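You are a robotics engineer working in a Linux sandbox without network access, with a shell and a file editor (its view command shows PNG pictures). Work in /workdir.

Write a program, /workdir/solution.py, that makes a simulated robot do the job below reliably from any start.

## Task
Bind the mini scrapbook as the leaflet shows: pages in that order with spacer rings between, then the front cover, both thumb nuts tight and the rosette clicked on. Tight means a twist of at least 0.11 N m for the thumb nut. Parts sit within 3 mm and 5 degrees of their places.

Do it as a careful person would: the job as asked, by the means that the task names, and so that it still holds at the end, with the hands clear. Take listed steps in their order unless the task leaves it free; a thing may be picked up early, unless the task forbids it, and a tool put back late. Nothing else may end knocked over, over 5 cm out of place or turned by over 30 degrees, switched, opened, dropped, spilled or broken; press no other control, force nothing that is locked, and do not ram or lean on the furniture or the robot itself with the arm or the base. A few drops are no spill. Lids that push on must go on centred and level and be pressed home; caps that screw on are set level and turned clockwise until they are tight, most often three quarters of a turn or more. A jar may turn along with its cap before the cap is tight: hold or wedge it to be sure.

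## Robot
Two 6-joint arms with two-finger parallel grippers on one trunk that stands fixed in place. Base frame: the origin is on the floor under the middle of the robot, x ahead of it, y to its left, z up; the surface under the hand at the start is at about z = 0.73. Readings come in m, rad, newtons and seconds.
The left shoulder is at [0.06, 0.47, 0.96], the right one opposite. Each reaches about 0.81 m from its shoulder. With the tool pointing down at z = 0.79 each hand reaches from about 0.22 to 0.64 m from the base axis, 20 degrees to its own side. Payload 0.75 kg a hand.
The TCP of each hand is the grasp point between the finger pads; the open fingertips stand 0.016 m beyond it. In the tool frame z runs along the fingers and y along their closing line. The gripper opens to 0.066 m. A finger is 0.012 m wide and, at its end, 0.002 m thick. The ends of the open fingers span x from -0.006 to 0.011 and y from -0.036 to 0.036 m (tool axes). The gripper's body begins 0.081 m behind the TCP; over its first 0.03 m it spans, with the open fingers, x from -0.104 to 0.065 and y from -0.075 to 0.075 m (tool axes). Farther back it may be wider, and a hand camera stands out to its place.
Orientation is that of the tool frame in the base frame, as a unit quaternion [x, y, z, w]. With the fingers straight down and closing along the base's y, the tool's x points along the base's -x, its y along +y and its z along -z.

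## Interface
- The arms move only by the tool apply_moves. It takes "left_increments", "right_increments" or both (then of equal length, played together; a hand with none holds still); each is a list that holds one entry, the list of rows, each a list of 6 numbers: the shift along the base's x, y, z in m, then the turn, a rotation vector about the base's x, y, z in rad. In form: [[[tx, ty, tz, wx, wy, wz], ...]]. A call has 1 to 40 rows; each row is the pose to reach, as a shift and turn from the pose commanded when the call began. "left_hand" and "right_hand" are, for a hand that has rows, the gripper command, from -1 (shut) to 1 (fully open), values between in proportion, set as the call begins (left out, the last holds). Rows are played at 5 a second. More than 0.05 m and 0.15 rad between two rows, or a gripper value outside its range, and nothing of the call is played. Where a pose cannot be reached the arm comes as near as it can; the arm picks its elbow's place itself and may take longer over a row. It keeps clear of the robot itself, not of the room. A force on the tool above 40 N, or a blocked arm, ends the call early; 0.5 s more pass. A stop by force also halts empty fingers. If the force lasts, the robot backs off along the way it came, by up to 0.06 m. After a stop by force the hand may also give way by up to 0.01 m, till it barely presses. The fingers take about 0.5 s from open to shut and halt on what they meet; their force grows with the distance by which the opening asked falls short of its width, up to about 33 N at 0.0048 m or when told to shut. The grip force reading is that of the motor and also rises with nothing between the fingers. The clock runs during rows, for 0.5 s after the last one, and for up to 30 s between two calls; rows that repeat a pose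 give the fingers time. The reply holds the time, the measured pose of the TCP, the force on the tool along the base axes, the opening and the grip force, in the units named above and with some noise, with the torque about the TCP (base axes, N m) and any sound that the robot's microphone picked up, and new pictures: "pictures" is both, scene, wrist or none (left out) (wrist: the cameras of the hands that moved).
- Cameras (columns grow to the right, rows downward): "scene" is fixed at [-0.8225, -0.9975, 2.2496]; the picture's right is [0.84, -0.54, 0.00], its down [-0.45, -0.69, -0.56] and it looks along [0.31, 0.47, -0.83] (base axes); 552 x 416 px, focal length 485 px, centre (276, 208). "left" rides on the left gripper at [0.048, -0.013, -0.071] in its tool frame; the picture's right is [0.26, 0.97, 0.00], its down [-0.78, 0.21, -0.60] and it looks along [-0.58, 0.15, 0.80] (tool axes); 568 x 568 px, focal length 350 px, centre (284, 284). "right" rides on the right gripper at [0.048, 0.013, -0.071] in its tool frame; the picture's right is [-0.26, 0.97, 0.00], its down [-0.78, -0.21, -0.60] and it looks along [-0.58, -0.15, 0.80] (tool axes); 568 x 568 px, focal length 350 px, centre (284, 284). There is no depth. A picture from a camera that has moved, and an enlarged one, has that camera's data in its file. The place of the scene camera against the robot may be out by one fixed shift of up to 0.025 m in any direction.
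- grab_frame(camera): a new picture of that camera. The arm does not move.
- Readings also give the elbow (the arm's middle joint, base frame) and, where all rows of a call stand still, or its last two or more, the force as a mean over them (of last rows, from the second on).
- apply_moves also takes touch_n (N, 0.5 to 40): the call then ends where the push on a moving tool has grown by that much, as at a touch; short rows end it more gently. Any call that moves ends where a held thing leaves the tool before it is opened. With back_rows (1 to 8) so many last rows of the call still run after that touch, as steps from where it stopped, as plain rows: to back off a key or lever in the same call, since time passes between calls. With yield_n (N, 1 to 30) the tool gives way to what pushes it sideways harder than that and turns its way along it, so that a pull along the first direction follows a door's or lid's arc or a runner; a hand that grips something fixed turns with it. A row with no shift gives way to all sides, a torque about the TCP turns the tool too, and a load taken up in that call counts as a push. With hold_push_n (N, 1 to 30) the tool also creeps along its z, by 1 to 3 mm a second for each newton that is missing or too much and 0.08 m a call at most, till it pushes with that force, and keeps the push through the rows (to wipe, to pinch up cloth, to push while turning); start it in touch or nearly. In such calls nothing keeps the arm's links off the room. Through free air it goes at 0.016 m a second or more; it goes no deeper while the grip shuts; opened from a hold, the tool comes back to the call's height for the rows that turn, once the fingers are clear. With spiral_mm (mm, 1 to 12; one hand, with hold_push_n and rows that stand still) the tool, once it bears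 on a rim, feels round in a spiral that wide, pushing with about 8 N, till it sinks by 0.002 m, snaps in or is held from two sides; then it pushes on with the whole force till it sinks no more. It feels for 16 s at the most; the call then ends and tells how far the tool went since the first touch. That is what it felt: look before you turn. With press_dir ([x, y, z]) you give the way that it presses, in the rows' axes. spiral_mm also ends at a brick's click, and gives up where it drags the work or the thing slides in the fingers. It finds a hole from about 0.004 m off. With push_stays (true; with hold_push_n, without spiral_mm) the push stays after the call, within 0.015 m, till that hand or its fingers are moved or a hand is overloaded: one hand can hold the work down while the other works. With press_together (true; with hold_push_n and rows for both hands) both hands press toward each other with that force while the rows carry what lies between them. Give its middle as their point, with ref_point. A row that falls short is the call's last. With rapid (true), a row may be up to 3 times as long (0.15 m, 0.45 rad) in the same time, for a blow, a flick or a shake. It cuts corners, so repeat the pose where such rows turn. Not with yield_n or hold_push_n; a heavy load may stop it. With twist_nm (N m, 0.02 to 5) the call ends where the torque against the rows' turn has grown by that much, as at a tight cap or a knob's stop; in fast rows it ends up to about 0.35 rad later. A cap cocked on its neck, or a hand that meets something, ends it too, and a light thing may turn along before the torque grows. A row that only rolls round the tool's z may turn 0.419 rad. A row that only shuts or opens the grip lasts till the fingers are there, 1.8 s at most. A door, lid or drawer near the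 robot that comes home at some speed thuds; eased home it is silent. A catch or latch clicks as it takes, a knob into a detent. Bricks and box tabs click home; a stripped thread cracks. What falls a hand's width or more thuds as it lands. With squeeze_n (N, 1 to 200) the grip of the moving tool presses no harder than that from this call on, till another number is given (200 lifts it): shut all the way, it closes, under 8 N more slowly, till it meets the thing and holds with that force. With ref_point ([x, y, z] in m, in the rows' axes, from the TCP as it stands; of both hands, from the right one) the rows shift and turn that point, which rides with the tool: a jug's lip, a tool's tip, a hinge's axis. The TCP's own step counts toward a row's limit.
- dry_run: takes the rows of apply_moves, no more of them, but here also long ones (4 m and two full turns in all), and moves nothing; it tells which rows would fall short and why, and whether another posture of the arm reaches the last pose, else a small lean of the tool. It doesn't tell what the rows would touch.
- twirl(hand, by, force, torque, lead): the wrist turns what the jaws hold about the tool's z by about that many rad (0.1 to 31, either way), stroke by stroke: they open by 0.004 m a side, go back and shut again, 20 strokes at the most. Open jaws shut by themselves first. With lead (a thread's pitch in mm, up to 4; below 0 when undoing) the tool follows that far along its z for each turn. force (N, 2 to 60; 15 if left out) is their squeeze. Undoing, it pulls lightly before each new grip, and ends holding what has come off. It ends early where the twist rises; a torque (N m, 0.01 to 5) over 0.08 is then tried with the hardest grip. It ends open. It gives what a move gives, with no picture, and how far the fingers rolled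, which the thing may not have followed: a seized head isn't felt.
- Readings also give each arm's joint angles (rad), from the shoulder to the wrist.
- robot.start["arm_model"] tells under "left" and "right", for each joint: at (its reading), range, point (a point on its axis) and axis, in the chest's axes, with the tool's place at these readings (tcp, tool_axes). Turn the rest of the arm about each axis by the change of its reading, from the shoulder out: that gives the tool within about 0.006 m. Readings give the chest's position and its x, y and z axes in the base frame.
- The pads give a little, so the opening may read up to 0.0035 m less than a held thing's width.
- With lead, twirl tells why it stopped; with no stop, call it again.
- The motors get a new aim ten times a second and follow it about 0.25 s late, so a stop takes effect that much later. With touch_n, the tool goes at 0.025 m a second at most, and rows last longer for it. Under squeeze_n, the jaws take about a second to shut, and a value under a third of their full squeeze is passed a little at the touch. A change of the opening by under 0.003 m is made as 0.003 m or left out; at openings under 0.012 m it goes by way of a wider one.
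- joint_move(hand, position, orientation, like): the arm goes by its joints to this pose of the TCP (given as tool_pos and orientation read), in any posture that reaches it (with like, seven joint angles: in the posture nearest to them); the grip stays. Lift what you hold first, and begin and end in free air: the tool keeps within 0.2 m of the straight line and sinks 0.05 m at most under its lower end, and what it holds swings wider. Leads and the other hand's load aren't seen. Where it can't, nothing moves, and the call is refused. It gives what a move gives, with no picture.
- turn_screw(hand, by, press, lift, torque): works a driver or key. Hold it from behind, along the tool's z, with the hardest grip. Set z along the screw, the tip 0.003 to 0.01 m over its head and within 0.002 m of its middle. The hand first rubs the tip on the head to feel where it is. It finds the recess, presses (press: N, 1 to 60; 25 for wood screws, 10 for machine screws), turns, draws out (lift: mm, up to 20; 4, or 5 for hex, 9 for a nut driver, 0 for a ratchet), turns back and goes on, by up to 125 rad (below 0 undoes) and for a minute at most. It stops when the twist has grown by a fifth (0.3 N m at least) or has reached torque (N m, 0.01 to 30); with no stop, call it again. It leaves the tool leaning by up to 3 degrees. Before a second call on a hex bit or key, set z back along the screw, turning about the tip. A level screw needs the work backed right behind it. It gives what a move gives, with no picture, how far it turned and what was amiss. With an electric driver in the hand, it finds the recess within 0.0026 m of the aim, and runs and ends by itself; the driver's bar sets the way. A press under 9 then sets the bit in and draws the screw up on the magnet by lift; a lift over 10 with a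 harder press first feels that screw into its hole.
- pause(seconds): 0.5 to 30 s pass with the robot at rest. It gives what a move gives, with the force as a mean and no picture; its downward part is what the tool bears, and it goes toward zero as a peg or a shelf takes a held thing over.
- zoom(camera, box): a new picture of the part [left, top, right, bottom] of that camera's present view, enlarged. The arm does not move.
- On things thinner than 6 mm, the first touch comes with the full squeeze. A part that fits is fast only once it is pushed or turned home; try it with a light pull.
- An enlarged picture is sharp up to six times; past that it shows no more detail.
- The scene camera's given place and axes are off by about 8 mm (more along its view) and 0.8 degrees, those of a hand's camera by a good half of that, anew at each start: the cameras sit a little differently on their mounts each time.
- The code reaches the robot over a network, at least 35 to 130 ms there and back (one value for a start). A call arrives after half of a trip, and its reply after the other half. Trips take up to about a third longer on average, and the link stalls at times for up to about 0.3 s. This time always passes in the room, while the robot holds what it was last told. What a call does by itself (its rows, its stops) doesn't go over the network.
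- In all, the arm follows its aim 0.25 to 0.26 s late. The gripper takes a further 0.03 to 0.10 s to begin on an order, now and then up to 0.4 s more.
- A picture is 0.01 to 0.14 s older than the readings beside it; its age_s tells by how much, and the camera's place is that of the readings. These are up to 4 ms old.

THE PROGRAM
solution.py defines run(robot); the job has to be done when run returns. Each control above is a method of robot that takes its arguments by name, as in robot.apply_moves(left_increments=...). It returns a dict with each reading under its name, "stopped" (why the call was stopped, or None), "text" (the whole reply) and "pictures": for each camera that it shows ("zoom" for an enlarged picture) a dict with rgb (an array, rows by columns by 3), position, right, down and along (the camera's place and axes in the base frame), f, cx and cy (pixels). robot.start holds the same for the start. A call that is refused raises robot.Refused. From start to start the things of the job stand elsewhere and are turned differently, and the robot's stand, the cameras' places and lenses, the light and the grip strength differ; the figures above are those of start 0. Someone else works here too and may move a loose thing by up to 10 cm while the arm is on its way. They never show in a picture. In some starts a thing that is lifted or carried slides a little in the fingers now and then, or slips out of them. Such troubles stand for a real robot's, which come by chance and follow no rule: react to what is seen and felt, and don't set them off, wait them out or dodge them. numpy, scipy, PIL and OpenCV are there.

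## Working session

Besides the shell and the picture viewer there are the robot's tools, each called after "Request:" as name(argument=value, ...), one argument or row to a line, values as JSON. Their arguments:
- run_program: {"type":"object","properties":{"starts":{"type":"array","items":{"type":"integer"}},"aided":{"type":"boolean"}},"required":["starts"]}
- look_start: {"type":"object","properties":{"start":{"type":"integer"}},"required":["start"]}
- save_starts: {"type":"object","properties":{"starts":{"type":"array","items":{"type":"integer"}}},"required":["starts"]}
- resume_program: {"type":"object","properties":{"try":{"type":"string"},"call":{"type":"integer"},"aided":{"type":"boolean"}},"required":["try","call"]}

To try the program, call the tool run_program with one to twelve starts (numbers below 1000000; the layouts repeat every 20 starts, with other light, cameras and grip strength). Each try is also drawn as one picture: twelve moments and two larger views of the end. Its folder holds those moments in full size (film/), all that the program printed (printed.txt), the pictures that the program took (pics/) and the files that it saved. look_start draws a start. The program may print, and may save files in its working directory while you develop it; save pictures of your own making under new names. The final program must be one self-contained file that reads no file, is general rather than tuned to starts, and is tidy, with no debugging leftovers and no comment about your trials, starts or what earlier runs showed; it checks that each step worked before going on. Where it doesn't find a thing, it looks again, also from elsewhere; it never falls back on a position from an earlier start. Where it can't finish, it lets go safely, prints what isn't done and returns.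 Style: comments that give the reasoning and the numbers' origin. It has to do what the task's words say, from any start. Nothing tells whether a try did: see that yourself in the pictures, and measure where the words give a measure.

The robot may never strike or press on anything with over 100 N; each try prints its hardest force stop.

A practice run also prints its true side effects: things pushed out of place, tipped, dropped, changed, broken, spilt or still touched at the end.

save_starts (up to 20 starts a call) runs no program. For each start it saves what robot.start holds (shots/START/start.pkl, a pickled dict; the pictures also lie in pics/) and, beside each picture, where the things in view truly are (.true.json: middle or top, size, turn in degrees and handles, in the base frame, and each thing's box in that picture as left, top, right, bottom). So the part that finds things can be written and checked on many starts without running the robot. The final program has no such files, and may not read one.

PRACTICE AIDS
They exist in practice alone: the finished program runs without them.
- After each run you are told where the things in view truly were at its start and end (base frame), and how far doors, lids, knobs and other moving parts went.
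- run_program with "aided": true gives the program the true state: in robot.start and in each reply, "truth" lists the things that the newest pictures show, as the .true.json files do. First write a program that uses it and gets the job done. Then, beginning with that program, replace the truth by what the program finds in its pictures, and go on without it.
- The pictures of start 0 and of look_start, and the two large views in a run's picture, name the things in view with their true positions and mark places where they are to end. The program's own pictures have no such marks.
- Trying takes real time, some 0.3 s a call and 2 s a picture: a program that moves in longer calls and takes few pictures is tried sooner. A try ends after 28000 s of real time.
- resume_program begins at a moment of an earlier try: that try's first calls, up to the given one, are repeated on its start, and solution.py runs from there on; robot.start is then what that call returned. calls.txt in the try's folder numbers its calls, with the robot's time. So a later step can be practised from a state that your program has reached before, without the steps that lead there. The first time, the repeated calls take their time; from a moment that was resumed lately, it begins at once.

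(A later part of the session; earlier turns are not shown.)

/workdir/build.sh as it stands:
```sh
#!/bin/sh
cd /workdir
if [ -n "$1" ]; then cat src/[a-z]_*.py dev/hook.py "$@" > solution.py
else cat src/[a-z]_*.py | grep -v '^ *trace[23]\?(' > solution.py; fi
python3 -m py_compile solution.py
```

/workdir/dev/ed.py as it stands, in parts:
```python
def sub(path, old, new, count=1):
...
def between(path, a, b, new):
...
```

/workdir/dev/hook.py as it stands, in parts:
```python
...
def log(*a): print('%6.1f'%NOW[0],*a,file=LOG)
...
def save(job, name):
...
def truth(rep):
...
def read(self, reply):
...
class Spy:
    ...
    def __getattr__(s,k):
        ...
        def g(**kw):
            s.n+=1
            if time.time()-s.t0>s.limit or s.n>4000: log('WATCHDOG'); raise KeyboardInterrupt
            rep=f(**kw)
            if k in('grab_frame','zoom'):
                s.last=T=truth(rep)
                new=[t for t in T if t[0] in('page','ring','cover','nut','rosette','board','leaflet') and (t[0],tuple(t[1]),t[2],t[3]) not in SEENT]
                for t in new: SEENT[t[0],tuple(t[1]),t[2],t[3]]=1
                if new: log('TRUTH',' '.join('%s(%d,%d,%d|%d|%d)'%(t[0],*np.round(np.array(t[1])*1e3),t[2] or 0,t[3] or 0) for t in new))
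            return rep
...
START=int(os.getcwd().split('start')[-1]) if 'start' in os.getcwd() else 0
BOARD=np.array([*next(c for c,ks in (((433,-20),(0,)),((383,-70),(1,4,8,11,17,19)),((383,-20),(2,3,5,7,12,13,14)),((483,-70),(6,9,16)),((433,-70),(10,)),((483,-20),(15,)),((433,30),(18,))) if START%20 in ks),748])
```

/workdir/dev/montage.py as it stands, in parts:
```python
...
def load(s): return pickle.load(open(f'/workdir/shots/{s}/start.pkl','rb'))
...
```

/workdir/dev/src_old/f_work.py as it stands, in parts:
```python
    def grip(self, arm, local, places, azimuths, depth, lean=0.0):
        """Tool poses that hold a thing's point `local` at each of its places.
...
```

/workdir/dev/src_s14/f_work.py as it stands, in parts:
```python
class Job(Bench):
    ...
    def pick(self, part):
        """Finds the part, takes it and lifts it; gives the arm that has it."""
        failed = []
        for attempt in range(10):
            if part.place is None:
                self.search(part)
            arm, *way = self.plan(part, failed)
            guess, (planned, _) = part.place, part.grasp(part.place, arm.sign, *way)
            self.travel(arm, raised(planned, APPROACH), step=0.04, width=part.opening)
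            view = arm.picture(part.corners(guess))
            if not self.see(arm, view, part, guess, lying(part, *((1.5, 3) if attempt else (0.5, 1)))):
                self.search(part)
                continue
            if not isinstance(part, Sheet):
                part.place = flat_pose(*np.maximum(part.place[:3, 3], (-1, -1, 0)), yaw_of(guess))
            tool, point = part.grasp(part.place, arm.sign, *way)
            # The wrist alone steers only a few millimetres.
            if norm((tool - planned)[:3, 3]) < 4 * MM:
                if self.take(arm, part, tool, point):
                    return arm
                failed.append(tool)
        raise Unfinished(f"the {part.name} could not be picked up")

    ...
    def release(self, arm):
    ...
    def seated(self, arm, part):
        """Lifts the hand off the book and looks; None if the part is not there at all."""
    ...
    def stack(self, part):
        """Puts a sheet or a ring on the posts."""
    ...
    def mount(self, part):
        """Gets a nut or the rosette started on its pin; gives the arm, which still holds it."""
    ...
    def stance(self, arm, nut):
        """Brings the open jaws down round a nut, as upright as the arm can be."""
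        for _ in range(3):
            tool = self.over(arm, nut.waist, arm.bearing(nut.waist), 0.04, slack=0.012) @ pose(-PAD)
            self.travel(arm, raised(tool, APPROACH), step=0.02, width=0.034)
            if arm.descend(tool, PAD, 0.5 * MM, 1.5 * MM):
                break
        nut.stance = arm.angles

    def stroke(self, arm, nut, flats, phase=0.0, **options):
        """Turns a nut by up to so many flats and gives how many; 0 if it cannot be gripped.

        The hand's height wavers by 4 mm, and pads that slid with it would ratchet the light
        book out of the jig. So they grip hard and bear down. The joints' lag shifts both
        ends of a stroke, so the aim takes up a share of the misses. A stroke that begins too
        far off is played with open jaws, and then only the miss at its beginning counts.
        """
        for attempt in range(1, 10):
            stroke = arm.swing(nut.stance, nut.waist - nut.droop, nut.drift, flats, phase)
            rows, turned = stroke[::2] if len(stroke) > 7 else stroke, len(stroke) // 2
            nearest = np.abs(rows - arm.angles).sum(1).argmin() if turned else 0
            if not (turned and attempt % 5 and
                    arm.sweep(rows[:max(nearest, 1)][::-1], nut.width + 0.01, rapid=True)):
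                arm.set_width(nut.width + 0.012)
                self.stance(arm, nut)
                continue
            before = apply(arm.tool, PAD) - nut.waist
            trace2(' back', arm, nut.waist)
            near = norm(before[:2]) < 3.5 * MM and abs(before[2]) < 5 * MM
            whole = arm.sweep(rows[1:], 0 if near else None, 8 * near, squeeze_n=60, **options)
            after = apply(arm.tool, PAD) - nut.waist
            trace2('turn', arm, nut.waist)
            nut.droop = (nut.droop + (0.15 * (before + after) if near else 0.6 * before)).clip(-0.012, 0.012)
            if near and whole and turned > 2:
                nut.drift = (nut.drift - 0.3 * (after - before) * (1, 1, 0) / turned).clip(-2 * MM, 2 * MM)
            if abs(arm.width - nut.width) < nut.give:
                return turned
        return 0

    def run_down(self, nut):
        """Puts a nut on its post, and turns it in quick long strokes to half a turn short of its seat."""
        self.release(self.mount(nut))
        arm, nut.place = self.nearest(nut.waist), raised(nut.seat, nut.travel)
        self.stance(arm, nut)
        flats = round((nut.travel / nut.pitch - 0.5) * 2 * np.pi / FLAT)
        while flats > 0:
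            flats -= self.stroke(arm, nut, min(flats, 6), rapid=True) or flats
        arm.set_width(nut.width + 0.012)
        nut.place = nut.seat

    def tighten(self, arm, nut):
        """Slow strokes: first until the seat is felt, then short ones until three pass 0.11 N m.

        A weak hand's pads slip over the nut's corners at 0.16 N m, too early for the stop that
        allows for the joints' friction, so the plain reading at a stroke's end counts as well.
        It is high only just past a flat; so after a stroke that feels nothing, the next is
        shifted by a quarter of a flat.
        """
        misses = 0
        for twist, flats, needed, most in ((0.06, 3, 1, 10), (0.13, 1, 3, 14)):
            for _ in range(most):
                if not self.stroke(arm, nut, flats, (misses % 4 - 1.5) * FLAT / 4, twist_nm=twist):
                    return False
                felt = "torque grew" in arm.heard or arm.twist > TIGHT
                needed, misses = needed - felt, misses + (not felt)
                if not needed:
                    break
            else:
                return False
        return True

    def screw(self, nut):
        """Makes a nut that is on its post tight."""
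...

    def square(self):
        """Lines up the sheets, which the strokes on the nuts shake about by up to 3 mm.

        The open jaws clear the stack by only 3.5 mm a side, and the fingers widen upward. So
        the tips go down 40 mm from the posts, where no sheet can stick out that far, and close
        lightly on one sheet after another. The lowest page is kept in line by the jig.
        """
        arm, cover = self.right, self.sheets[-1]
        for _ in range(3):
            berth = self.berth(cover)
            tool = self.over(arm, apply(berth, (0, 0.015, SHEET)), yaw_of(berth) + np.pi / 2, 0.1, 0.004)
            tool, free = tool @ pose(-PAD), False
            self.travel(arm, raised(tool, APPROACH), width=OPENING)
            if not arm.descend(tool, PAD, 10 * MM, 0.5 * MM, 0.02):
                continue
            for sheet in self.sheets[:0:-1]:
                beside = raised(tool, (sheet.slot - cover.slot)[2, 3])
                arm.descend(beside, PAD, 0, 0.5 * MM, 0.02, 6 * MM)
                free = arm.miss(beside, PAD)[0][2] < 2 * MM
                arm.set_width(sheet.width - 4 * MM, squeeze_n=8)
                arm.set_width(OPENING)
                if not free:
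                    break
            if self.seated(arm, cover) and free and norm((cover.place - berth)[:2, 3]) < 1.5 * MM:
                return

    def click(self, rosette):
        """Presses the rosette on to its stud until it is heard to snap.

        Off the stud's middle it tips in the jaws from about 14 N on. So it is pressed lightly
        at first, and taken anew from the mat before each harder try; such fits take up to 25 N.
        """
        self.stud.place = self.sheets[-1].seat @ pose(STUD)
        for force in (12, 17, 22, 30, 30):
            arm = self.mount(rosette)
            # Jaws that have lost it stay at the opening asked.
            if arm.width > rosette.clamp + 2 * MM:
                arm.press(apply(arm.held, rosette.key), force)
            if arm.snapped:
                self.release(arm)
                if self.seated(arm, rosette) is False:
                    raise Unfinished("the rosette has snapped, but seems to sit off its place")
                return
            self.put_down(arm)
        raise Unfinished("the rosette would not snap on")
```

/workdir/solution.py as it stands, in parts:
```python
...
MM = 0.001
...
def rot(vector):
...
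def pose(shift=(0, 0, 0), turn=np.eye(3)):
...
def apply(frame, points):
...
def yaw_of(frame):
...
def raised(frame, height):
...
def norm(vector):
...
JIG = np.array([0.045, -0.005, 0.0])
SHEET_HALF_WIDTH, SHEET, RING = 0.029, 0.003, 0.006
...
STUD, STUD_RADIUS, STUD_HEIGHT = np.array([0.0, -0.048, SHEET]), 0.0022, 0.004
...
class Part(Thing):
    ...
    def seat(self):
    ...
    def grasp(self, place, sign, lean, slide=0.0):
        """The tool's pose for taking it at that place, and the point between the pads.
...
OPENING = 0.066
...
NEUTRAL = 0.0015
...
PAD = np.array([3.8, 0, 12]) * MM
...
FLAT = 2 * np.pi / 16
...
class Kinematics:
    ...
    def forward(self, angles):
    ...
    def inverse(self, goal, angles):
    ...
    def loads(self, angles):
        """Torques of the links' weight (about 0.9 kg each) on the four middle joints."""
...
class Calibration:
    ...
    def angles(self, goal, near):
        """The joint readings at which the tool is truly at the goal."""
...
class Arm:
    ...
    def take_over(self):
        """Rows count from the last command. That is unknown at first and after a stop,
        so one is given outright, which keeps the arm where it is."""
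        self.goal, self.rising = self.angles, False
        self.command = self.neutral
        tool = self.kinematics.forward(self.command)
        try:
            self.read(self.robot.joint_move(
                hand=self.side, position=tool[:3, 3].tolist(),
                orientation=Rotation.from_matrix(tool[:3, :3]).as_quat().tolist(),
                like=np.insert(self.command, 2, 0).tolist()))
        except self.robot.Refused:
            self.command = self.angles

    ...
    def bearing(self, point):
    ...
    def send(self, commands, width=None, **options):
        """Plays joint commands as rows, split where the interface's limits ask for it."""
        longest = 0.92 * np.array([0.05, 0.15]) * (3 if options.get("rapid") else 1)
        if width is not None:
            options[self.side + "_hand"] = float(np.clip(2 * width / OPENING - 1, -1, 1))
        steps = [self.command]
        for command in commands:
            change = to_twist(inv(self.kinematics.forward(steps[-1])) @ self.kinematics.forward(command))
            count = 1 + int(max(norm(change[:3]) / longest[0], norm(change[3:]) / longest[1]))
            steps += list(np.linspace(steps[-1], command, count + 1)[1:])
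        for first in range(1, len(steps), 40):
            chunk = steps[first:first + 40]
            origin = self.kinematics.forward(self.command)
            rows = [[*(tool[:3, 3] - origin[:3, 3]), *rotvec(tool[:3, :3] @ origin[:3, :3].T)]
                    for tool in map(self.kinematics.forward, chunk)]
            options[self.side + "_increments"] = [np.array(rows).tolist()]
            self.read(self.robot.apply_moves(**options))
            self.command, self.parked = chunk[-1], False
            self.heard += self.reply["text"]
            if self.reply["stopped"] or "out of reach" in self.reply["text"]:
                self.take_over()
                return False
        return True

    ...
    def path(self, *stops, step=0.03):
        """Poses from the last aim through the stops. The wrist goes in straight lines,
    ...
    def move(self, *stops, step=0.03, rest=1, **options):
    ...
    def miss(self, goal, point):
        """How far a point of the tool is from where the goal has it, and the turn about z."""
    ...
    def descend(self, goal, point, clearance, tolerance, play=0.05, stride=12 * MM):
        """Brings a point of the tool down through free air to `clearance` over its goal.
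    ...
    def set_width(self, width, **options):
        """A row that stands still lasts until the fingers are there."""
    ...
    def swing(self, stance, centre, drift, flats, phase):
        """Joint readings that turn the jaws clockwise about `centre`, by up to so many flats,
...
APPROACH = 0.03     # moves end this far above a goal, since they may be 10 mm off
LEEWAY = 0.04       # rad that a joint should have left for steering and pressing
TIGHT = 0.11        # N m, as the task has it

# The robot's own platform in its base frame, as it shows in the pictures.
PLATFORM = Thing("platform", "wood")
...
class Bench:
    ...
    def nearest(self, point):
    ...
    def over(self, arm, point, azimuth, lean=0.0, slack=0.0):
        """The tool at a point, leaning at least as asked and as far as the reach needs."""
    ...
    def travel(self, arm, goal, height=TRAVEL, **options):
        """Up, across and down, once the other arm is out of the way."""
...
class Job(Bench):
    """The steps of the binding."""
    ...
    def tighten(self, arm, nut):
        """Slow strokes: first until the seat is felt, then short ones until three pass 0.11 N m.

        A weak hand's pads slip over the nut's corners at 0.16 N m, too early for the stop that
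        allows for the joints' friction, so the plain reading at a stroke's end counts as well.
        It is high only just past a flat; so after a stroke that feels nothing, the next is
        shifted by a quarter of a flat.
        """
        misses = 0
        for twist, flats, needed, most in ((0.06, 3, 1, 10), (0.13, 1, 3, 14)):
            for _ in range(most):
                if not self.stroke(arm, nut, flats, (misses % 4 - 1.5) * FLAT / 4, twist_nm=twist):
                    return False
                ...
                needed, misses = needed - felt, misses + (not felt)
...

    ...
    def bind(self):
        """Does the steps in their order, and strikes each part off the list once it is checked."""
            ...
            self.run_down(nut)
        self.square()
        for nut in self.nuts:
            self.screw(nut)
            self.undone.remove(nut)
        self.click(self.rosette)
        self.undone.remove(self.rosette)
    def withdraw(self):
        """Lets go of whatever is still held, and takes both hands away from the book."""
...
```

```bash
cd /workdir; grep -rh "joints allow" runs/*/log.txt runs/*/printed.txt runs/*/calls.txt 2>/dev/null | cut -c1-300 | sort | uniq -c | sort -rn | head -8; ls runs/055_start1008; head -5 runs/055_start1008/calls.txt; cat dev/t77.py; python3 dev/t77.py 055
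```

```text
      2  177.0 TEXT left joints allow a turn about the tool's z of: [1.571, -4.363]
      2  175.6 TEXT left joints allow a turn about the tool's z of: [1.571, -4.363]
      2  171.4 TEXT left joints allow a turn about the tool's z of: [1.571, -4.363]
      2    3.9 TEXT left joints allow a turn about the tool's z of: [2.967, -2.967]
      1 {'stopped': None, 'time_s': 57.9, 'left_tool_pos': [0.4596, 0.039, 0.8444], 'left_orientation': [0.483, 0.86, -0.092, 0.139], 'left_ft_force': [-9.9, 10.6, 0.9], 'left_moment': [-0.03, -0.09, -0.03], 'left_gripper_width': 0.066, 'left_grasp_force': 0.1, 'left_joint angles': [0.789, 0.735, 0.0, 1.208
      1 left joints allow a turn about the tool's z of: [4.014, -2.094]
      1 left joints allow a turn about the tool's z of: [2.618, -3.316]
      1  606.3 TEXT left joints allow a turn about the tool's z of: [2.967, -2.967]
calls.txt
film
film.png
job.pkl
log.txt
pics
printed.txt
solution.py
views.pkl
1 0.8 s joint_move
2 1.6 s joint_move
3 3.6 s apply_moves
4 5.2 s apply_moves
5 5.3 s grab_frame
import glob,re,collections,sys,numpy as np
pat=re.compile(r'(back|turn) (\S+) (\S+) z(\S+) az (\S+) lean (\S+) w (\S+) g (\S+) tw (\S+) e \[(.*?)\]')
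for f in sorted(sum((glob.glob('/workdir/runs/%s_start*/log.txt'%r) for r in sys.argv[1:]),[])):
    segs=[]; side=''
    for l in open(f):
        if '> run_down' in l or '> screw' in l: segs.append([l.split()[2][:3],'',[]])
        if '> stance' in l and segs: segs[-1][1]=l.split()[3][0]
        m=pat.search(l)
        if m and m[1]=='back': segs[-1][2].append([float(m[4]),float(m[6]),*map(int,m[10].split())])
    s=int(f.split('start')[1].split('/')[0])
    print(f.split('/')[-2],'L%d'%(s%20),' | '.join('%s %s n%d lean%d sh %d/%d el %d z %.0f'%(k,a,len(v),np.min(np.array(v)[:,1]),np.median(np.array(v)[:,3]),np.min(np.array(v)[:,3]),np.median(np.array(v)[:,4]),np.median(np.array(v)[:,0])) for k,a,v in segs if v))
055_start1008 L8 run r n21 lean7 sh -45/-53 el 9 z -4 | run r n17 lean2 sh -42/-46 el 8 z -2 | scr r n14 lean5 sh -33/-53 el 11 z 0 | scr r n12 lean2 sh -16/-18 el -11 z 0
055_start1010 L10 run r n22 lean22 sh -22/-26 el 2 z 0 | run r n19 lean9 sh -25/-30 el -4 z -2 | scr r n12 lean15 sh -17/-22 el -9 z 3 | scr r n8 lean8 sh -17/-21 el -13 z 2
055_start461 L1 run r n17 lean5 sh -17/-22 el -2 z 1 | run r n15 lean3 sh -15/-19 el -5 z 0 | scr r n6 lean5 sh -18/-20 el -4 z -1 | scr r n8 lean2 sh -13/-16 el -8 z 2
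055_start464 L4 run r n17 lean9 sh -11/-16 el -11 z 1 | run r n15 lean4 sh -12/-15 el -12 z 1 | scr r n8 lean5 sh -17/-21 el -11 z 2 | scr r n11 lean2 sh -16/-19 el -7 z -1
055_start466 L6 run r n30 lean22 sh -14/-19 el -5 z 1 | run r n28 lean17 sh -17/-22 el -8 z -0 | scr r n13 lean21 sh -18/-26 el -11 z 1 | scr r n8 lean18 sh -15/-20 el -7 z 1
055_start467 L7 run l n15 lean5 sh -7/-14 el -14 z 1 | run l n15 lean5 sh -7/-14 el -11 z 1 | scr l n8 lean3 sh -12/-18 el -10 z 0 | scr l n6 lean2 sh -14/-16 el -7 z 3
055_start469 L9 run r n31 lean22 sh -9/-15 el -1 z 1 | run r n23 lean23 sh -10/-17 el 2 z 1 | scr r n8 lean22 sh -11/-15 el -6 z -1 | scr r n7 lean17 sh -14/-18 el -6 z 3
055_start472 L12 run l n15 lean5 sh -21/-27 el 16 z 1 | run l n15 lean3 sh -18/-22 el 9 z 1 | scr l n9 lean2 sh -25/-35 el 3 z 2 | scr l n7 lean3 sh -13/-17 el -7 z -1
055_start475 L15 run l n31 lean23 sh -2/-10 el -12 z 1 | run l n23 lean24 sh -3/-11 el -10 z 1 | scr l n6 lean24 sh -5/-10 el -15 z -1 | scr l n6 lean16 sh -11/-16 el -2 z 4
055_start476 L16 run r n30 lean23 sh -7/-13 el -9 z 1 | run r n23 lean19 sh -9/-16 el -6 z 2 | scr r n6 lean23 sh -10/-19 el -12 z 4 | scr r n10 lean17 sh -14/-17 el -8 z -1
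055_start478 L18 run l n15 lean6 sh -19/-21 el 6 z 1 | run l n15 lean3 sh -20/-23 el 3 z 0 | scr l n7 lean4 sh -21/-26 el -1 z 1 | scr l n7 lean2 sh -16/-17 el -6 z 0
055_start479 L19 run r n15 lean6 sh -10/-21 el -6 z 1 | run r n15 lean5 sh -10/-13 el -6 z 1 | scr r n6 lean5 sh -8/-20 el -12 z 1 | scr r n7 lean3 sh -15/-17 el -9 z 2
```

```bash
cd /workdir; grep TRUTH runs/055_start479/log.txt | tail -12 | cut -c1-420; cat runs/055_start479/printed.txt | tail -30 | cut -c1-600; python3 - <<'E'
import json,glob
f=sorted(glob.glob('/workdir/shots/0/**/*.true.json',recursive=True))
print(f)
d=json.load(open(f[0]))
T=d if isinstance(d,list) else d['things']
for t in T: print({k:v for k,v in t.items() if k!='box'})
E
```

```text
 606.6 TRUTH page(428,-75,756|-89|0) page(428,-75,764|-90|0) page(426,-75,773|-90|0) page(427,-74,782|-90|0) ring(408,-20,793|-125|0) ring(446,-19,793|-55|0) cover(427,-75,799|-90|0) nut(446,-19,809|81|0) cover(427,-75,778|-89|0)
 689.7 TRUTH page(425,-75,782|-92|0) page(425,-75,791|-92|0) ring(408,-20,793|-128|0) ring(445,-19,793|-54|0) cover(425,-75,799|-91|0) nut(446,-19,804|-90|0)
 698.9 TRUTH nut(315,-60,754|-22|0)
 702.3 TRUTH nut(403,-21,838|-22|0)
 790.0 TRUTH page(427,-74,764|-90|0) page(425,-75,773|-91|0) page(425,-75,782|-91|0) page(425,-75,791|-91|0) cover(425,-75,799|-92|0) nut(408,-20,804|140|0)
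 833.6 TRUTH page(428,-75,773|-90|0) page(428,-74,791|-88|0) cover(429,-75,799|-88|0) nut(408,-19,804|140|0)
 881.0 TRUTH page(427,-74,782|-91|0) page(427,-74,791|-89|0) cover(426,-75,799|-91|0) nut(446,-19,804|66|0) cover(427,-75,778|-90|0)
 927.1 TRUTH page(428,-75,755|-91|0) page(428,-74,764|-91|0) page(427,-75,773|-91|0) page(427,-74,782|-92|0) page(427,-74,791|-90|0) nut(447,-19,804|65|0) nut(409,-19,804|-60|0)
 942.9 TRUTH rosette(425,-126,848|85|0)
 956.8 TRUTH rosette(427,-121,812|85|2)
 960.4 TRUTH page(428,-75,764|-91|0) page(427,-75,782|-92|0) cover(426,-75,799|-92|0) rosette(424,-123,809|85|3) cover(428,-76,778|-90|0)
 967.4 TRUTH page(427,-75,764|-91|0) rosette(424,-123,808|85|0)
bound
['/workdir/shots/0/pics/000_left.true.json', '/workdir/shots/0/pics/000_right.true.json', '/workdir/shots/0/pics/000_scene.true.json']
{'name': 'photo page', 'centre': [0.433, -0.22, 0.759], 'size': [0.134, 0.058, 0.009], 'yaw': -90.0, 'tilt': 0, 'foot_top_z': [0.755, 0.764]}
{'name': 'spacer ring', 'centre': [0.333, 0.3, 0.757], 'size': [0.015, 0.015, 0.006], 'yaw': -90.0, 'tilt': 0, 'foot_top_z': [0.754, 0.76]}
{'name': 'spacer ring', 'centre': [0.333, -0.34, 0.757], 'size': [0.015, 0.015, 0.006], 'yaw': -90.0, 'tilt': 0, 'foot_top_z': [0.754, 0.76]}
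{'name': 'photo page', 'centre': [0.533, 0.17, 0.759], 'size': [0.134, 0.058, 0.009], 'yaw': -90.0, 'tilt': 0, 'foot_top_z': [0.755, 0.764]}
{'name': 'spacer ring', 'centre': [0.383, 0.3, 0.757], 'size': [0.015, 0.015, 0.006], 'yaw': -90.0, 'tilt': 0, 'foot_top_z': [0.754, 0.76]}
{'name': 'spacer ring', 'centre': [0.383, -0.34, 0.757], 'size': [0.015, 0.015, 0.006], 'yaw': -90.0, 'tilt': 0, 'foot_top_z': [0.754, 0.76]}
{'name': 'photo page', 'centre': [0.333, -0.22, 0.759], 'size': [0.134, 0.058, 0.009], 'yaw': -90.0, 'tilt': 0, 'foot_top_z': [0.755, 0.764]}
{'name': 'spacer ring', 'centre': [0.433, -0.34, 0.757], 'size': [0.015, 0.015, 0.006], 'yaw': -90.0, 'tilt': 0, 'foot_top_z': [0.754, 0.76]}
{'name': 'photo page', 'centre': [0.333, 0.17, 0.759], 'size': [0.134, 0.058, 0.009], 'yaw': -90.0, 'tilt': 0, 'foot_top_z': [0.755, 0.764]}
{'name': 'spacer ring', 'centre': [0.483, -0.34, 0.757], 'size': [0.015, 0.015, 0.006], 'yaw': -90.0, 'tilt': 0, 'foot_top_z': [0.754, 0.76]}
{'name': 'photo page', 'centre': [0.533, -0.22, 0.759], 'size': [0.134, 0.058, 0.009], 'yaw': -90.0, 'tilt': 0, 'foot_top_z': [0.755, 0.764]}
{'name': 'spacer ring', 'centre': [0.533, -0.34, 0.757], 'size': [0.015, 0.015, 0.006], 'yaw': -90.0, 'tilt': 0, 'foot_top_z': [0.754, 0.76]}
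{'name': 'front cover', 'centre': [0.433, 0.17, 0.758], 'size': [0.135, 0.058, 0.007], 'yaw': -90.0, 'tilt': 0, 'foot_top_z': [0.755, 0.762]}
{'name': 'thumb nut', 'centre': [0.358, 0.045, 0.753], 'size': [0.018, 0.018, 0.011], 'yaw': 90.0, 'tilt': 0, 'foot_top_z': [0.748, 0.759]}
{'name': 'thumb nut', 'centre': [0.34, -0.013, 0.753], 'size': [0.018, 0.018, 0.011], 'yaw': 114.0, 'tilt': 0, 'foot_top_z': [0.748, 0.759]}
{'name': 'snap rosette', 'centre': [0.358, -0.082, 0.757], 'size': [0.029, 0.029, 0.017], 'yaw': 90.0, 'tilt': 0, 'foot_top_z': [0.748, 0.765]}
```

```bash
cd /workdir; cat > dev/t80.py <<'E'
# end state: back cover, front cover and rosette against the nominal place, and the rosette in the back cover's frame
import glob,re,sys,numpy as np
def board(s): return next(c for c,ks in (((433,-20),(0,)),((383,-70),(1,4,8,11,17,19)),((383,-20),(2,3,5,7,12,13,14)),((483,-70),(6,9,16)),((433,-70),(10,)),((483,-20),(15,)),((433,30),(18,))) if s%20 in ks)
for f in sorted(sum((glob.glob('/workdir/runs/%s_start*/log.txt'%r) for r in sys.argv[1:]),[])):
    s=int(f.split('start')[1].split('/')[0]); c=np.array(board(s))+(45,-5); b=fr=ro=None; snap=[]
    for l in open(f):
        if 'TRUTH' in l:
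            for n,x,y,z,a,t in re.findall(r'(cover|rosette)\((-?\d+),(-?\d+),(\d+)\|(-?\d+)\|(\d+)\)',l):
                v=(int(x)-c[0],int(y)-c[1],int(a)+90); z=int(z)
                if n=='cover' and 776<=z<=780: b=v
                if n=='cover' and 798<=z<=800: fr=v
                if n=='rosette' and 807<=z<=809: ro=v
        if '> screw' in l or '> mount rosette' in l: snap.append((b,fr))
    if ro and b: print(f.split('/')[-2],'back',*b,' front',*fr,' ros',*ro[:2],' rel %.1f'%(ro[0]-b[0]-48*np.radians(b[2])),' | before screw',*[(int(u),) for u in ()], snap[0] and ' '.join(str(tuple(map(int,v))) for v in snap[0] if v))
E
python3 dev/t80.py 043 049 055
```

```text
043_start280 back 1 1 0  front -1 1 0  ros -1 -47  rel -2.0  | before screw (1, 1, 0) (-1, 0, -1)
043_start281 back 0 -1 0  front 1 0 2  ros 2 -48  rel 2.0  | before screw (-1, 0, 0) (2, 1, 1)
043_start282 back 0 0 -1  front 0 0 1  ros -1 -47  rel -0.2  | before screw (-1, 1, 0) (0, 0, 0)
043_start283 back -1 0 0  front -1 1 0  ros 0 -47  rel 1.0  | before screw (-1, 1, 0) (-1, 2, 0)
043_start284 back 0 -1 1  front -1 0 0  ros -1 -48  rel -1.8  | before screw (0, -1, 1) (-1, -1, 1)
043_start286 back 0 -1 -1  front 1 0 2  ros 2 -48  rel 2.8  | before screw (0, -1, -1) (0, 0, 1)
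043_start287 back -1 0 1  front -2 1 0  ros -2 -47  rel -1.8  | before screw (-1, 1, 0) (-1, 1, 1)
043_start289 back 0 0 -1  front 0 0 0  ros -1 -48  rel -0.2  | before screw (0, -1, 0) (-1, 0, 0)
043_start295 back -1 0 1  front 0 -1 1  ros 2 -48  rel 2.2  | before screw (-1, 0, 1) (-2, 1, 0)
043_start296 back -1 0 0  front 0 1 1  ros 2 -47  rel 3.0  | before screw (-1, 0, 0) (0, 0, 2)
043_start298 back 0 1 0  front -2 0 0  ros -2 -48  rel -2.0  | before screw (0, 1, 0) (-2, 0, -1)
049_start290 back -1 -1 0  front -1 0 0  ros -1 -48  rel 0.0  | before screw (0, -1, 0) (0, 0, 1)
049_start311 back -1 -1 0  front -1 0 0  ros -1 -48  rel 0.0  | before screw (0, 1, 1) (0, 0, 1)
049_start324 back 0 0 -1  front -1 0 -1  ros -2 -48  rel -1.2  | before screw (0, 0, 1) (1, 0, 2)
049_start356 back -1 0 0  front 1 0 1  ros 2 -48  rel 3.0  | before screw (1, 0, 1) (0, 1, 2)
049_start359 back 0 0 -1  front -2 1 -1  ros -3 -47  rel -2.2  | before screw (0, 0, 1) (0, 1, 2)
049_start360 back 0 0 -1  front 0 0 1  ros 1 -48  rel 1.8  | before screw (0, 0, -1) (-1, 1, 0)
049_start362 back -1 0 0  front -1 1 0  ros 0 -47  rel 1.0  | before screw (0, 0, 1) (-2, 0, 0)
049_start382 back -1 1 0  front -1 1 1  ros 0 -47  rel 1.0  | before screw (-1, 1, 0) (-1, 1, -1)
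049_start386 back 0 0 -1  front 1 0 -1  ros 0 -48  rel 0.8  | before screw (0, -1, 0) (-1, -1, 0)
049_start393 back 0 0 -1  front -1 1 -1  ros -2 -47  rel -1.2  | before screw (-1, 0, 0) (-1, 1, 0)
055_start1008 back 0 -1 -1  front -1 0 0  ros -2 -48  rel -1.2  | before screw (-1, -1, 0) (0, 0, -1)
055_start1010 back -1 -1 0  front -2 0 0  ros -2 -48  rel -1.0  | before screw (0, -1, 0) (-1, 0, 0)
055_start461 back 0 -1 0  front -1 0 1  ros 1 -48  rel 1.0  | before screw (0, 0, 1) (0, 0, 0)
055_start464 back 0 0 -1  front -1 0 -1  ros -2 -48  rel -1.2  | before screw (-1, 0, 0) (0, -1, 0)
055_start466 back -1 -1 0  front 2 -1 1  ros 3 -48  rel 4.0  | before screw (0, -1, -1) (-2, 0, -1)
055_start467 back -1 0 0  front -1 1 0  ros -1 -47  rel 0.0  | before screw (0, 1, 0) (-1, 1, 1)
055_start469 back -1 0 1  front 2 -1 1  ros 3 -49  rel 3.2  | before screw (-1, 0, 1) (1, 0, 2)
055_start472 back -1 0 0  front -3 0 0  ros -2 -47  rel -1.0  | before screw (0, 1, 0) (-1, 2, 0)
055_start475 back -1 0 0  front -2 -1 0  ros -2 -49  rel -1.0  | before screw (-1, 0, 1) (0, 1, 2)
055_start476 back -1 0 -1  front 0 0 0  ros 0 -48  rel 1.8  | before screw (-1, 0, 1) (1, 0, 3)
055_start478 back 1 1 1  front -2 1 0  ros -1 -47  rel -2.8  | before screw (0, 1, 0) (-1, 1, -1)
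055_start479 back 0 -1 0  front -2 0 -2  ros -4 -48  rel -4.0  | before screw (-1, 0, 1) (1, 0, 2)
```

```bash
cd /workdir; cat > /tmp/e1.py <<'E'
import sys; sys.path.insert(0,'dev')
from ed import *
sub(F,'''            guess, (planned, _) = part.place, part.grasp(part.place, arm.sign, *way)
            self.travel(''','''            guess, (planned, _) = part.place, part.grasp(part.place, arm.sign, *way)
            arm.take_over()
            self.travel(''')
sub(D,'''        """Rows count from the last command. That is unknown at first and after a stop,
        so one is given outright, which keeps the arm where it is."""''','''        """Rows count from the last command. That is unknown at first and after a stop, and
        strays over many calls, so one is given outright, which keeps the arm where it is."""''')
sub(F,'''        for _ in range(3):
            tool = self.over(arm, nut.waist, arm.bearing(nut.waist), 0.04, slack=0.012) @ pose(-PAD)
''','''        for _ in range(3):
            arm.take_over()
            tool = self.over(arm, nut.waist, arm.bearing(nut.waist), 0.04, slack=0.012) @ pose(-PAD)
''')
sub(F,'''        """Turns a nut by up to so many flats and gives how many; 0 if it cannot be gripped.
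''','''        """Turns a nut by up to so many flats (below 0: back) and gives how many; 0 if it cannot grip.
''')
sub(F,'''            stroke = arm.swing(nut.stance, nut.waist - nut.droop, nut.drift, flats, phase)
''','''            stroke = arm.swing(nut.stance, nut.waist - nut.droop, nut.drift, abs(flats), phase)
            stroke = stroke[::np.sign(flats)]
''')
sub(F,'''                self.stance(arm, nut)
                continue
            before''','''                self.stance(arm, nut)
                nut.droop = np.zeros(3)
                continue
            before''')
sub(F,'''            near = norm(before[:2]) < 3.5 * MM and abs(before[2]) < 5 * MM
''','''            # Even fingertips that rest on the cover, 6 mm too low, have the flats between them.
            near = norm(before[:2]) < 3.5 * MM and -6.5 * MM < before[2] < 5 * MM
''')
sub(F,"if near and whole and turned > 2:","if near and whole and turned > 2 and flats > 0:")
between(F,'    def run_down(self, nut):','    def tighten(self','''    def spin(self, nut, way, flats, **options):
        """Turns a nut by so many flats in long strokes, down for way 1 and up for -1."""
        arm = self.nearest(nut.waist)
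        self.stance(arm, nut)
        while flats > 0:
            flats -= self.stroke(arm, nut, way * min(flats, 6), **options) or flats
        arm.set_width(nut.width + 0.012)

    def run_down(self, nut):
        """Puts a nut on its post, and turns it quickly to half a turn short of its seat."""
        self.release(self.mount(nut))
        nut.place = raised(nut.seat, nut.travel)
        self.spin(nut, 1, round((nut.travel / nut.pitch - 0.5) * 2 * np.pi / FLAT), rapid=True)
        nut.place = nut.seat

''')
between(F,'    def square(self):','    def click(self','''    def astride(self, along):
        """The right hand's pose with its pads beside the front cover, that far from its middle."""
        berth = self.berth(self.sheets[-1])
        point = apply(berth, (0, along, SHEET))
        return self.over(self.right, point, yaw_of(berth) + np.pi / 2, 0.1, 0.004) @ pose(-PAD)

    def skew(self):
        """Looks how far the stud lies to one side of its place; the far end strays most."""
        cover = self.sheets[-1]
        self.travel(self.right, raised(self.astride(0.015), APPROACH), width=OPENING)
        self.seated(self.right, cover)
        return abs(apply(cover.place, STUD) - JIG - STUD)[0]

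    def pinch(self, along):
        """Closes lightly on one sheet after another, from the top down; False if it is held up.
        The lowest page is kept in line by the jig."""
        arm, tool = self.right, self.astride(along)
        self.travel(arm, raised(tool, APPROACH), width=OPENING)
        free = arm.descend(tool, PAD, 10 * MM, 0.5 * MM, 0.02)
        for sheet in self.sheets[:0:-1]:
            if free:
                beside = raised(tool, (sheet.slot - self.sheets[-1].slot)[2, 3])
                arm.descend(beside, PAD, 0, 0.5 * MM, 0.02, 6 * MM)
                free = arm.miss(beside, PAD)[0][2] < 2 * MM
                arm.set_width(sheet.width - 4 * MM, squeeze_n=8)
                arm.set_width(OPENING)
        arm.move(raised(arm.tool, tool[2, 3] + APPROACH - arm.tool[2, 3]), step=0.012, rest=0)
        return free

    def square(self):
        """Lines up the sheets, which the strokes on the nuts shake about by up to 3 mm.

        The open jaws clear the stack by only 3.5 mm a side, and the fingers widen upward. So the
        tips first go down 40 mm from the posts, where no sheet can stick out that far, and
        then twice as far from them, which halves what is left of the sheets' turn.
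        """
        for _ in range(3):
            if self.pinch(0.015) and self.pinch(-0.022) and self.skew() < 1.5 * MM:
                return

    def fasten(self):
        """Tightens the nuts on a square stack. The sheets may shift just before they are clamped;
        if that takes the rosette's place near the task's limit, the nuts are eased for a new try."""
        for attempt in range(4):
            for nut in self.nuts if attempt else ():
                self.spin(nut, -1, 6)
            self.square()
            for nut in self.nuts:
                self.screw(nut)
            # The look is good to 0.5 mm, and pressing the rosette on shifts the book a little.
            skew = self.skew()
            if skew < TOLERANCE - (0.8 if attempt < 2 else 0.4) * MM:
                return
        print(f"The front cover's stud seems to lie {skew / MM:.1f} mm off its place.")

''')
sub(E,'TIGHT = 0.11        # N m, as the task has it\n','TIGHT = 0.11        # N m, as the task has it\nTOLERANCE = 3 * MM  # the same\n')
sub(Z,'''        self.square()
        for nut in self.nuts:
            self.screw(nut)
            self.undone.remove(nut)
''','''        self.fasten()
        self.undone = [self.rosette]
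''')
E
cat dev/ed.py; python3 /tmp/e1.py && ./build.sh && awk 'length>110' solution.py; grep -n "def fasten" -B3 -A18 src/f_work.py; grep -n "def run_down" -B12 -A12 src/f_work.py
```

```text
def sub(path, old, new, count=1):
    path='/workdir/src/'+path if '/' not in path else path
    s=open(path).read(); assert s.count(old)==count,(path,old[:60],s.count(old))
    open(path,'w').write(s.replace(old,new))
def between(path, a, b, new):
    path='/workdir/src/'+path if '/' not in path else path
    s=open(path).read(); i=s.index(a); j=s.index(b,i) if b else len(s); open(path,'w').write(s[:i]+new+s[j:])
A,B,C,D,E,F,Z='a_geom.py b_vision.py c_find.py d_arm.py e_job.py f_work.py z_run.py'.split()
454-            if self.pinch(0.015) and self.pinch(-0.022) and self.skew() < 1.5 * MM:
455-                return
456-
457:    def fasten(self):
458-        """Tightens the nuts on a square stack. The sheets may shift just before they are clamped;
459-        if that takes the rosette's place near the task's limit, the nuts are eased for a new try."""
460-        for attempt in range(4):
461-            for nut in self.nuts if attempt else ():
462-                self.spin(nut, -1, 6)
463-            self.square()
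464-            for nut in self.nuts:
465-                self.screw(nut)
466-            # The look is good to 0.5 mm, and pressing the rosette on shifts the book a little.
467-            skew = self.skew()
468-            if skew < TOLERANCE - (0.8 if attempt < 2 else 0.4) * MM:
469-                return
470-        print(f"The front cover's stud seems to lie {skew / MM:.1f} mm off its place.")
471-
472-    def click(self, rosette):
473-        """Presses the rosette on to its stud until it is heard to snap.
474-
475-        Off the stud's middle it tips in the jaws from about 14 N on. So it is pressed lightly
361-            if abs(arm.width - nut.width) < nut.give:
362-                return turned
363-        return 0
364-
365-    def spin(self, nut, way, flats, **options):
366-        """Turns a nut by so many flats in long strokes, down for way 1 and up for -1."""
367-        arm = self.nearest(nut.waist)
368-        self.stance(arm, nut)
369-        while flats > 0:
370-            flats -= self.stroke(arm, nut, way * min(flats, 6), **options) or flats
371-        arm.set_width(nut.width + 0.012)
372-
373:    def run_down(self, nut):
374-        """Puts a nut on its post, and turns it quickly to half a turn short of its seat."""
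375-        self.release(self.mount(nut))
376-        nut.place = raised(nut.seat, nut.travel)
377-        self.spin(nut, 1, round((nut.travel / nut.pitch - 0.5) * 2 * np.pi / FLAT), rapid=True)
378-        nut.place = nut.seat
379-
380-    def tighten(self, arm, nut):
381-        """Slow strokes: first until the seat is felt, then short ones until three pass 0.11 N m.
382-
383-        A weak hand's pads slip over the nut's corners at 0.16 N m, too early for the stop that
384-        allows for the joints' friction, so the plain reading at a stroke's end counts as well.
385-        It is high only just past a flat; so after a stroke that feels nothing, the next is
```

```bash
cd /workdir; cat > dev/x23.py <<'E'
def book(A): return ' '.join('%d:%d,%d|%d|%d'%(round(t[1][2]*1e3),round(t[1][0]*1e3)-BOARD[0]-45,round(t[1][1]*1e3)-BOARD[1]+5,t[2]+90,t[3]) for t in sorted(truth(A.reply),key=lambda t:t[1][2]) if t[0] in('page','cover'))
def run(robot):
    robot=Spy(robot,14000); job=Job(robot)
    sk,pi,sp,sc,sq=Job.skew,Job.pinch,Job.spin,Job.screw,Job.square; state=dict(screwed=0,forced=False)
    def skew(self):
        r=sk(self); c=self.sheets[-1]; log('SKEW %.1f'%((apply(c.place,STUD)-JIG-STUD)[0]*1e3),'BOOK',book(self.right))
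        if state['screwed'] and not state['forced'] and START%4!=3: state['forced']=True; log('FORCED'); return 9*MM
        return r
    def pinch(self,along):
        r=pi(self,along); log('PINCH',along,r,'BOOK',book(self.right)); return r
    def spin(self,nut,way,flats,**k):
        log('> spin',way,flats); sp(self,nut,way,flats,**k); log('< spin','BOOK',book(self.nearest(nut.waist)))
    def screw(self,nut):
        sc(self,nut); state['screwed']+=1; log('< screw','BOOK',book(self.nearest(nut.waist)))
    def square(self):
        log('> square'); sq(self); log('< square')
    Job.skew,Job.pinch,Job.spin,Job.screw,Job.square=skew,pinch,spin,screw,square
    try:
        job.bind(); print('bound')
    except Exception: log(traceback.format_exc()); print(traceback.format_exc()[-200:])
    job.withdraw(); robot.grab_frame(camera='scene')
    Job.skew,Job.pinch,Job.spin,Job.screw,Job.square=sk,pi,sp,sc,sq; save(job,'job.pkl')
E
sed -i 's/s.n>4000/s.n>5000/' dev/hook.py; ./build.sh dev/x23.py; python3 -m pyflakes solution.py 2>/dev/null | head
python3 - <<'E'
# dry check of the new methods against a saved job with a robot that follows its commands
import sys,pickle,numpy as np
src=open('/workdir/solution.py').read()
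print(len(src.splitlines()))
E
```

```text
2063
```

```bash
cd /workdir; cat dev/offj.py | head -30; mkdir -p /tmp/smoke_start479; cat > dev/t81.py <<'E'
# smoke test of fasten() with an ideal robot and no pictures
import os,sys,pickle,json,numpy as np
os.chdir('/tmp/smoke_start479')
exec(compile(open('/workdir/solution.py').read(),'solution.py','exec'))
job=pickle.load(open('/workdir/runs/055_start479/job.pkl','rb'))
class Fake:
    class Refused(Exception): pass
    start={}
    def __init__(s): s.q={a.side:a.angles.copy() for a in job.arms}; s.w={a.side:.066 for a in job.arms}; s.n=0; s.T={a.side:a.kinematics.forward(a.command) for a in job.arms}
    def rep(s,text=''):
        r=dict(stopped=None,text=text,time_s=s.n); s.n+=1
        for a in job.arms:
            q=a.kinematics.inverse(s.T[a.side],s.q[a.side]); s.q[a.side]=q
            q=q+NEUTRAL*np.r_[0,a.kinematics.loads(q)[:2],0,0,0]; T=a.kinematics.forward(q); k=a.side
            r.update({k+'_tool_pos':T[:3,3],k+'_orientation':Rotation.from_matrix(T[:3,:3]).as_quat(),k+'_joint angles':np.insert(q,2,0),k+'_gripper_width':max(s.w[k],.016),k+'_ft_force':[0,0,0],k+'_moment':[0,0,0],k+'_grasp_force':0})
        return r
    def joint_move(s,hand,position,orientation,like):
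        json.dumps([position,orientation,like]); s.T[hand]=pose(position,Rotation.from_quat(orientation).as_matrix()); return s.rep()
    def apply_moves(s,**k):
        json.dumps(k)
        for side in('left','right'):
            if side+'_increments' in k:
                row=np.array(k[side+'_increments'][0][-1]); T=s.T[side]; s.T[side]=pose(T[:3,3]+row[:3],rot(row[3:])@T[:3,:3])
            if side+'_hand' in k: s.w[side]=(k[side+'_hand']+1)*.033
        return s.rep('the torque grew' if 'twist_nm' in k else '')
job.robot=job.left.robot=job.right.robot=Fake()
Arm.picture=lambda s,p=None:None
Job.see=lambda s,*a:True
for n in job.nuts: n.place=n.seat
job.sheets[-1].place=pose((.004,0,0))@job.sheets[-1].seat
job.fasten(); print('calls',job.robot.n)
E
python3 dev/t81.py; grep -E 'back|turn|> ' /tmp/smoke_start479/log.txt | sed -n 18,50p | cut -c1-120
```

```text
import pickle,numpy as np,sys,time,types,glob
_m=sys.modules['sol']=types.ModuleType('sol')
exec(''.join(open(f).read() for f in sorted(glob.glob('/workdir/src/[a-z]_*.py'))),_m.__dict__)
_m.trace=_m.trace2=_m.trace3=lambda *a:None
globals().update({k:v for k,v in _m.__dict__.items() if not k.startswith('__')})
np.set_printoptions(precision=1, suppress=True, linewidth=220)
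def J(f): return pickle.load(open('/workdir/runs/'+f,'rb'))
The front cover's stud seems to lie 3.8 mm off its place.
calls 954
  54.0   width 66.0 -> 66.0 force 0.0
  57.0   width 54.0 -> 54.0 force 0.0
  58.0   width 66.0 -> 66.0 force 0.0
  60.0 > seated right front cover
  70.0   width 54.0 -> 54.0 force 0.0
  71.0   width 66.0 -> 66.0 force 0.0
  75.0   width 54.0 -> 54.0 force 0.0
  76.0   width 66.0 -> 66.0 force 0.0
  79.0   width 54.0 -> 54.0 force 0.0
  80.0   width 66.0 -> 66.0 force 0.0
  84.0   width 54.0 -> 54.0 force 0.0
  85.0   width 66.0 -> 66.0 force 0.0
  89.0   width 54.0 -> 54.0 force 0.0
  90.0   width 66.0 -> 66.0 force 0.0
 100.0   width 54.0 -> 54.0 force 0.0
 101.0   width 66.0 -> 66.0 force 0.0
 105.0   width 54.0 -> 54.0 force 0.0
 106.0   width 66.0 -> 66.0 force 0.0
 109.0   width 54.0 -> 54.0 force 0.0
 110.0   width 66.0 -> 66.0 force 0.0
 115.0   width 54.0 -> 54.0 force 0.0
 116.0   width 66.0 -> 66.0 force 0.0
 119.0   width 54.0 -> 54.0 force 0.0
 120.0   width 66.0 -> 66.0 force 0.0
 122.0 > seated right front cover
 132.0   width 54.0 -> 54.0 force 0.0
 133.0   width 66.0 -> 66.0 force 0.0
 137.0   width 54.0 -> 54.0 force 0.0
 138.0   width 66.0 -> 66.0 force 0.0
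 141.0   width 54.0 -> 54.0 force 0.0
 142.0   width 66.0 -> 66.0 force 0.0
 146.0   width 54.0 -> 54.0 force 0.0
 147.0   width 66.0 -> 66.0 force 0.0
```

```bash
cd /workdir; grep -A8 -m2 '> spin' /tmp/smoke_start479/log.txt | cut -c1-120; grep -E ' (back|turn) ' /tmp/smoke_start479/log.txt | sed -n 15,24p | cut -c1-100
```

```text
 215.0  back 2.2 -0.7 z4.2 az 56 lean 3 w 27.8 g 0 tw 0.00 e [  0 -15  -6   0   0   0] []
 216.0 turn -2.2 -1.1 z-5.3 az 33 lean 3 w 16.0 g 0 tw 0.00 e [  0 -15  -6   0   0   0] []
 228.0  back 0.5 4.7 z2.9 az -19 lean 14 w 27.8 g 0 tw 0.00 e [  0 -16  -6   0   0   0] []
 229.0 turn -1.2 -0.6 z2.8 az 119 lean 11 w 27.8 g 0 tw 0.00 e [  0 -16  -6   0   0   0] []
 230.0  back -0.2 0.2 z1.0 az -19 lean 11 w 27.8 g 0 tw 0.00 e [  0 -16  -6   0   0   0] []
 231.0 turn -5.3 6.5 z-7.9 az 119 lean 8 w 16.0 g 0 tw 0.00 e [  0 -16  -6   0   0   0] []
 239.0  back 3.4 2.0 z3.4 az -16 lean 9 w 27.8 g 0 tw 0.00 e [  0 -15  -6   0   0   0] []
 240.0 turn 1.5 0.9 z3.3 az 122 lean 6 w 27.8 g 0 tw 0.00 e [  0 -15  -6   0   0   0] []
 241.0  back 1.4 0.8 z1.3 az -16 lean 8 w 27.8 g 0 tw 0.00 e [  0 -15  -6   0   0   0] []
 242.0 turn -0.0 8.1 z-6.9 az 122 lean 5 w 16.0 g 0 tw 0.00 e [  0 -15  -6   0   0   0] []
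```

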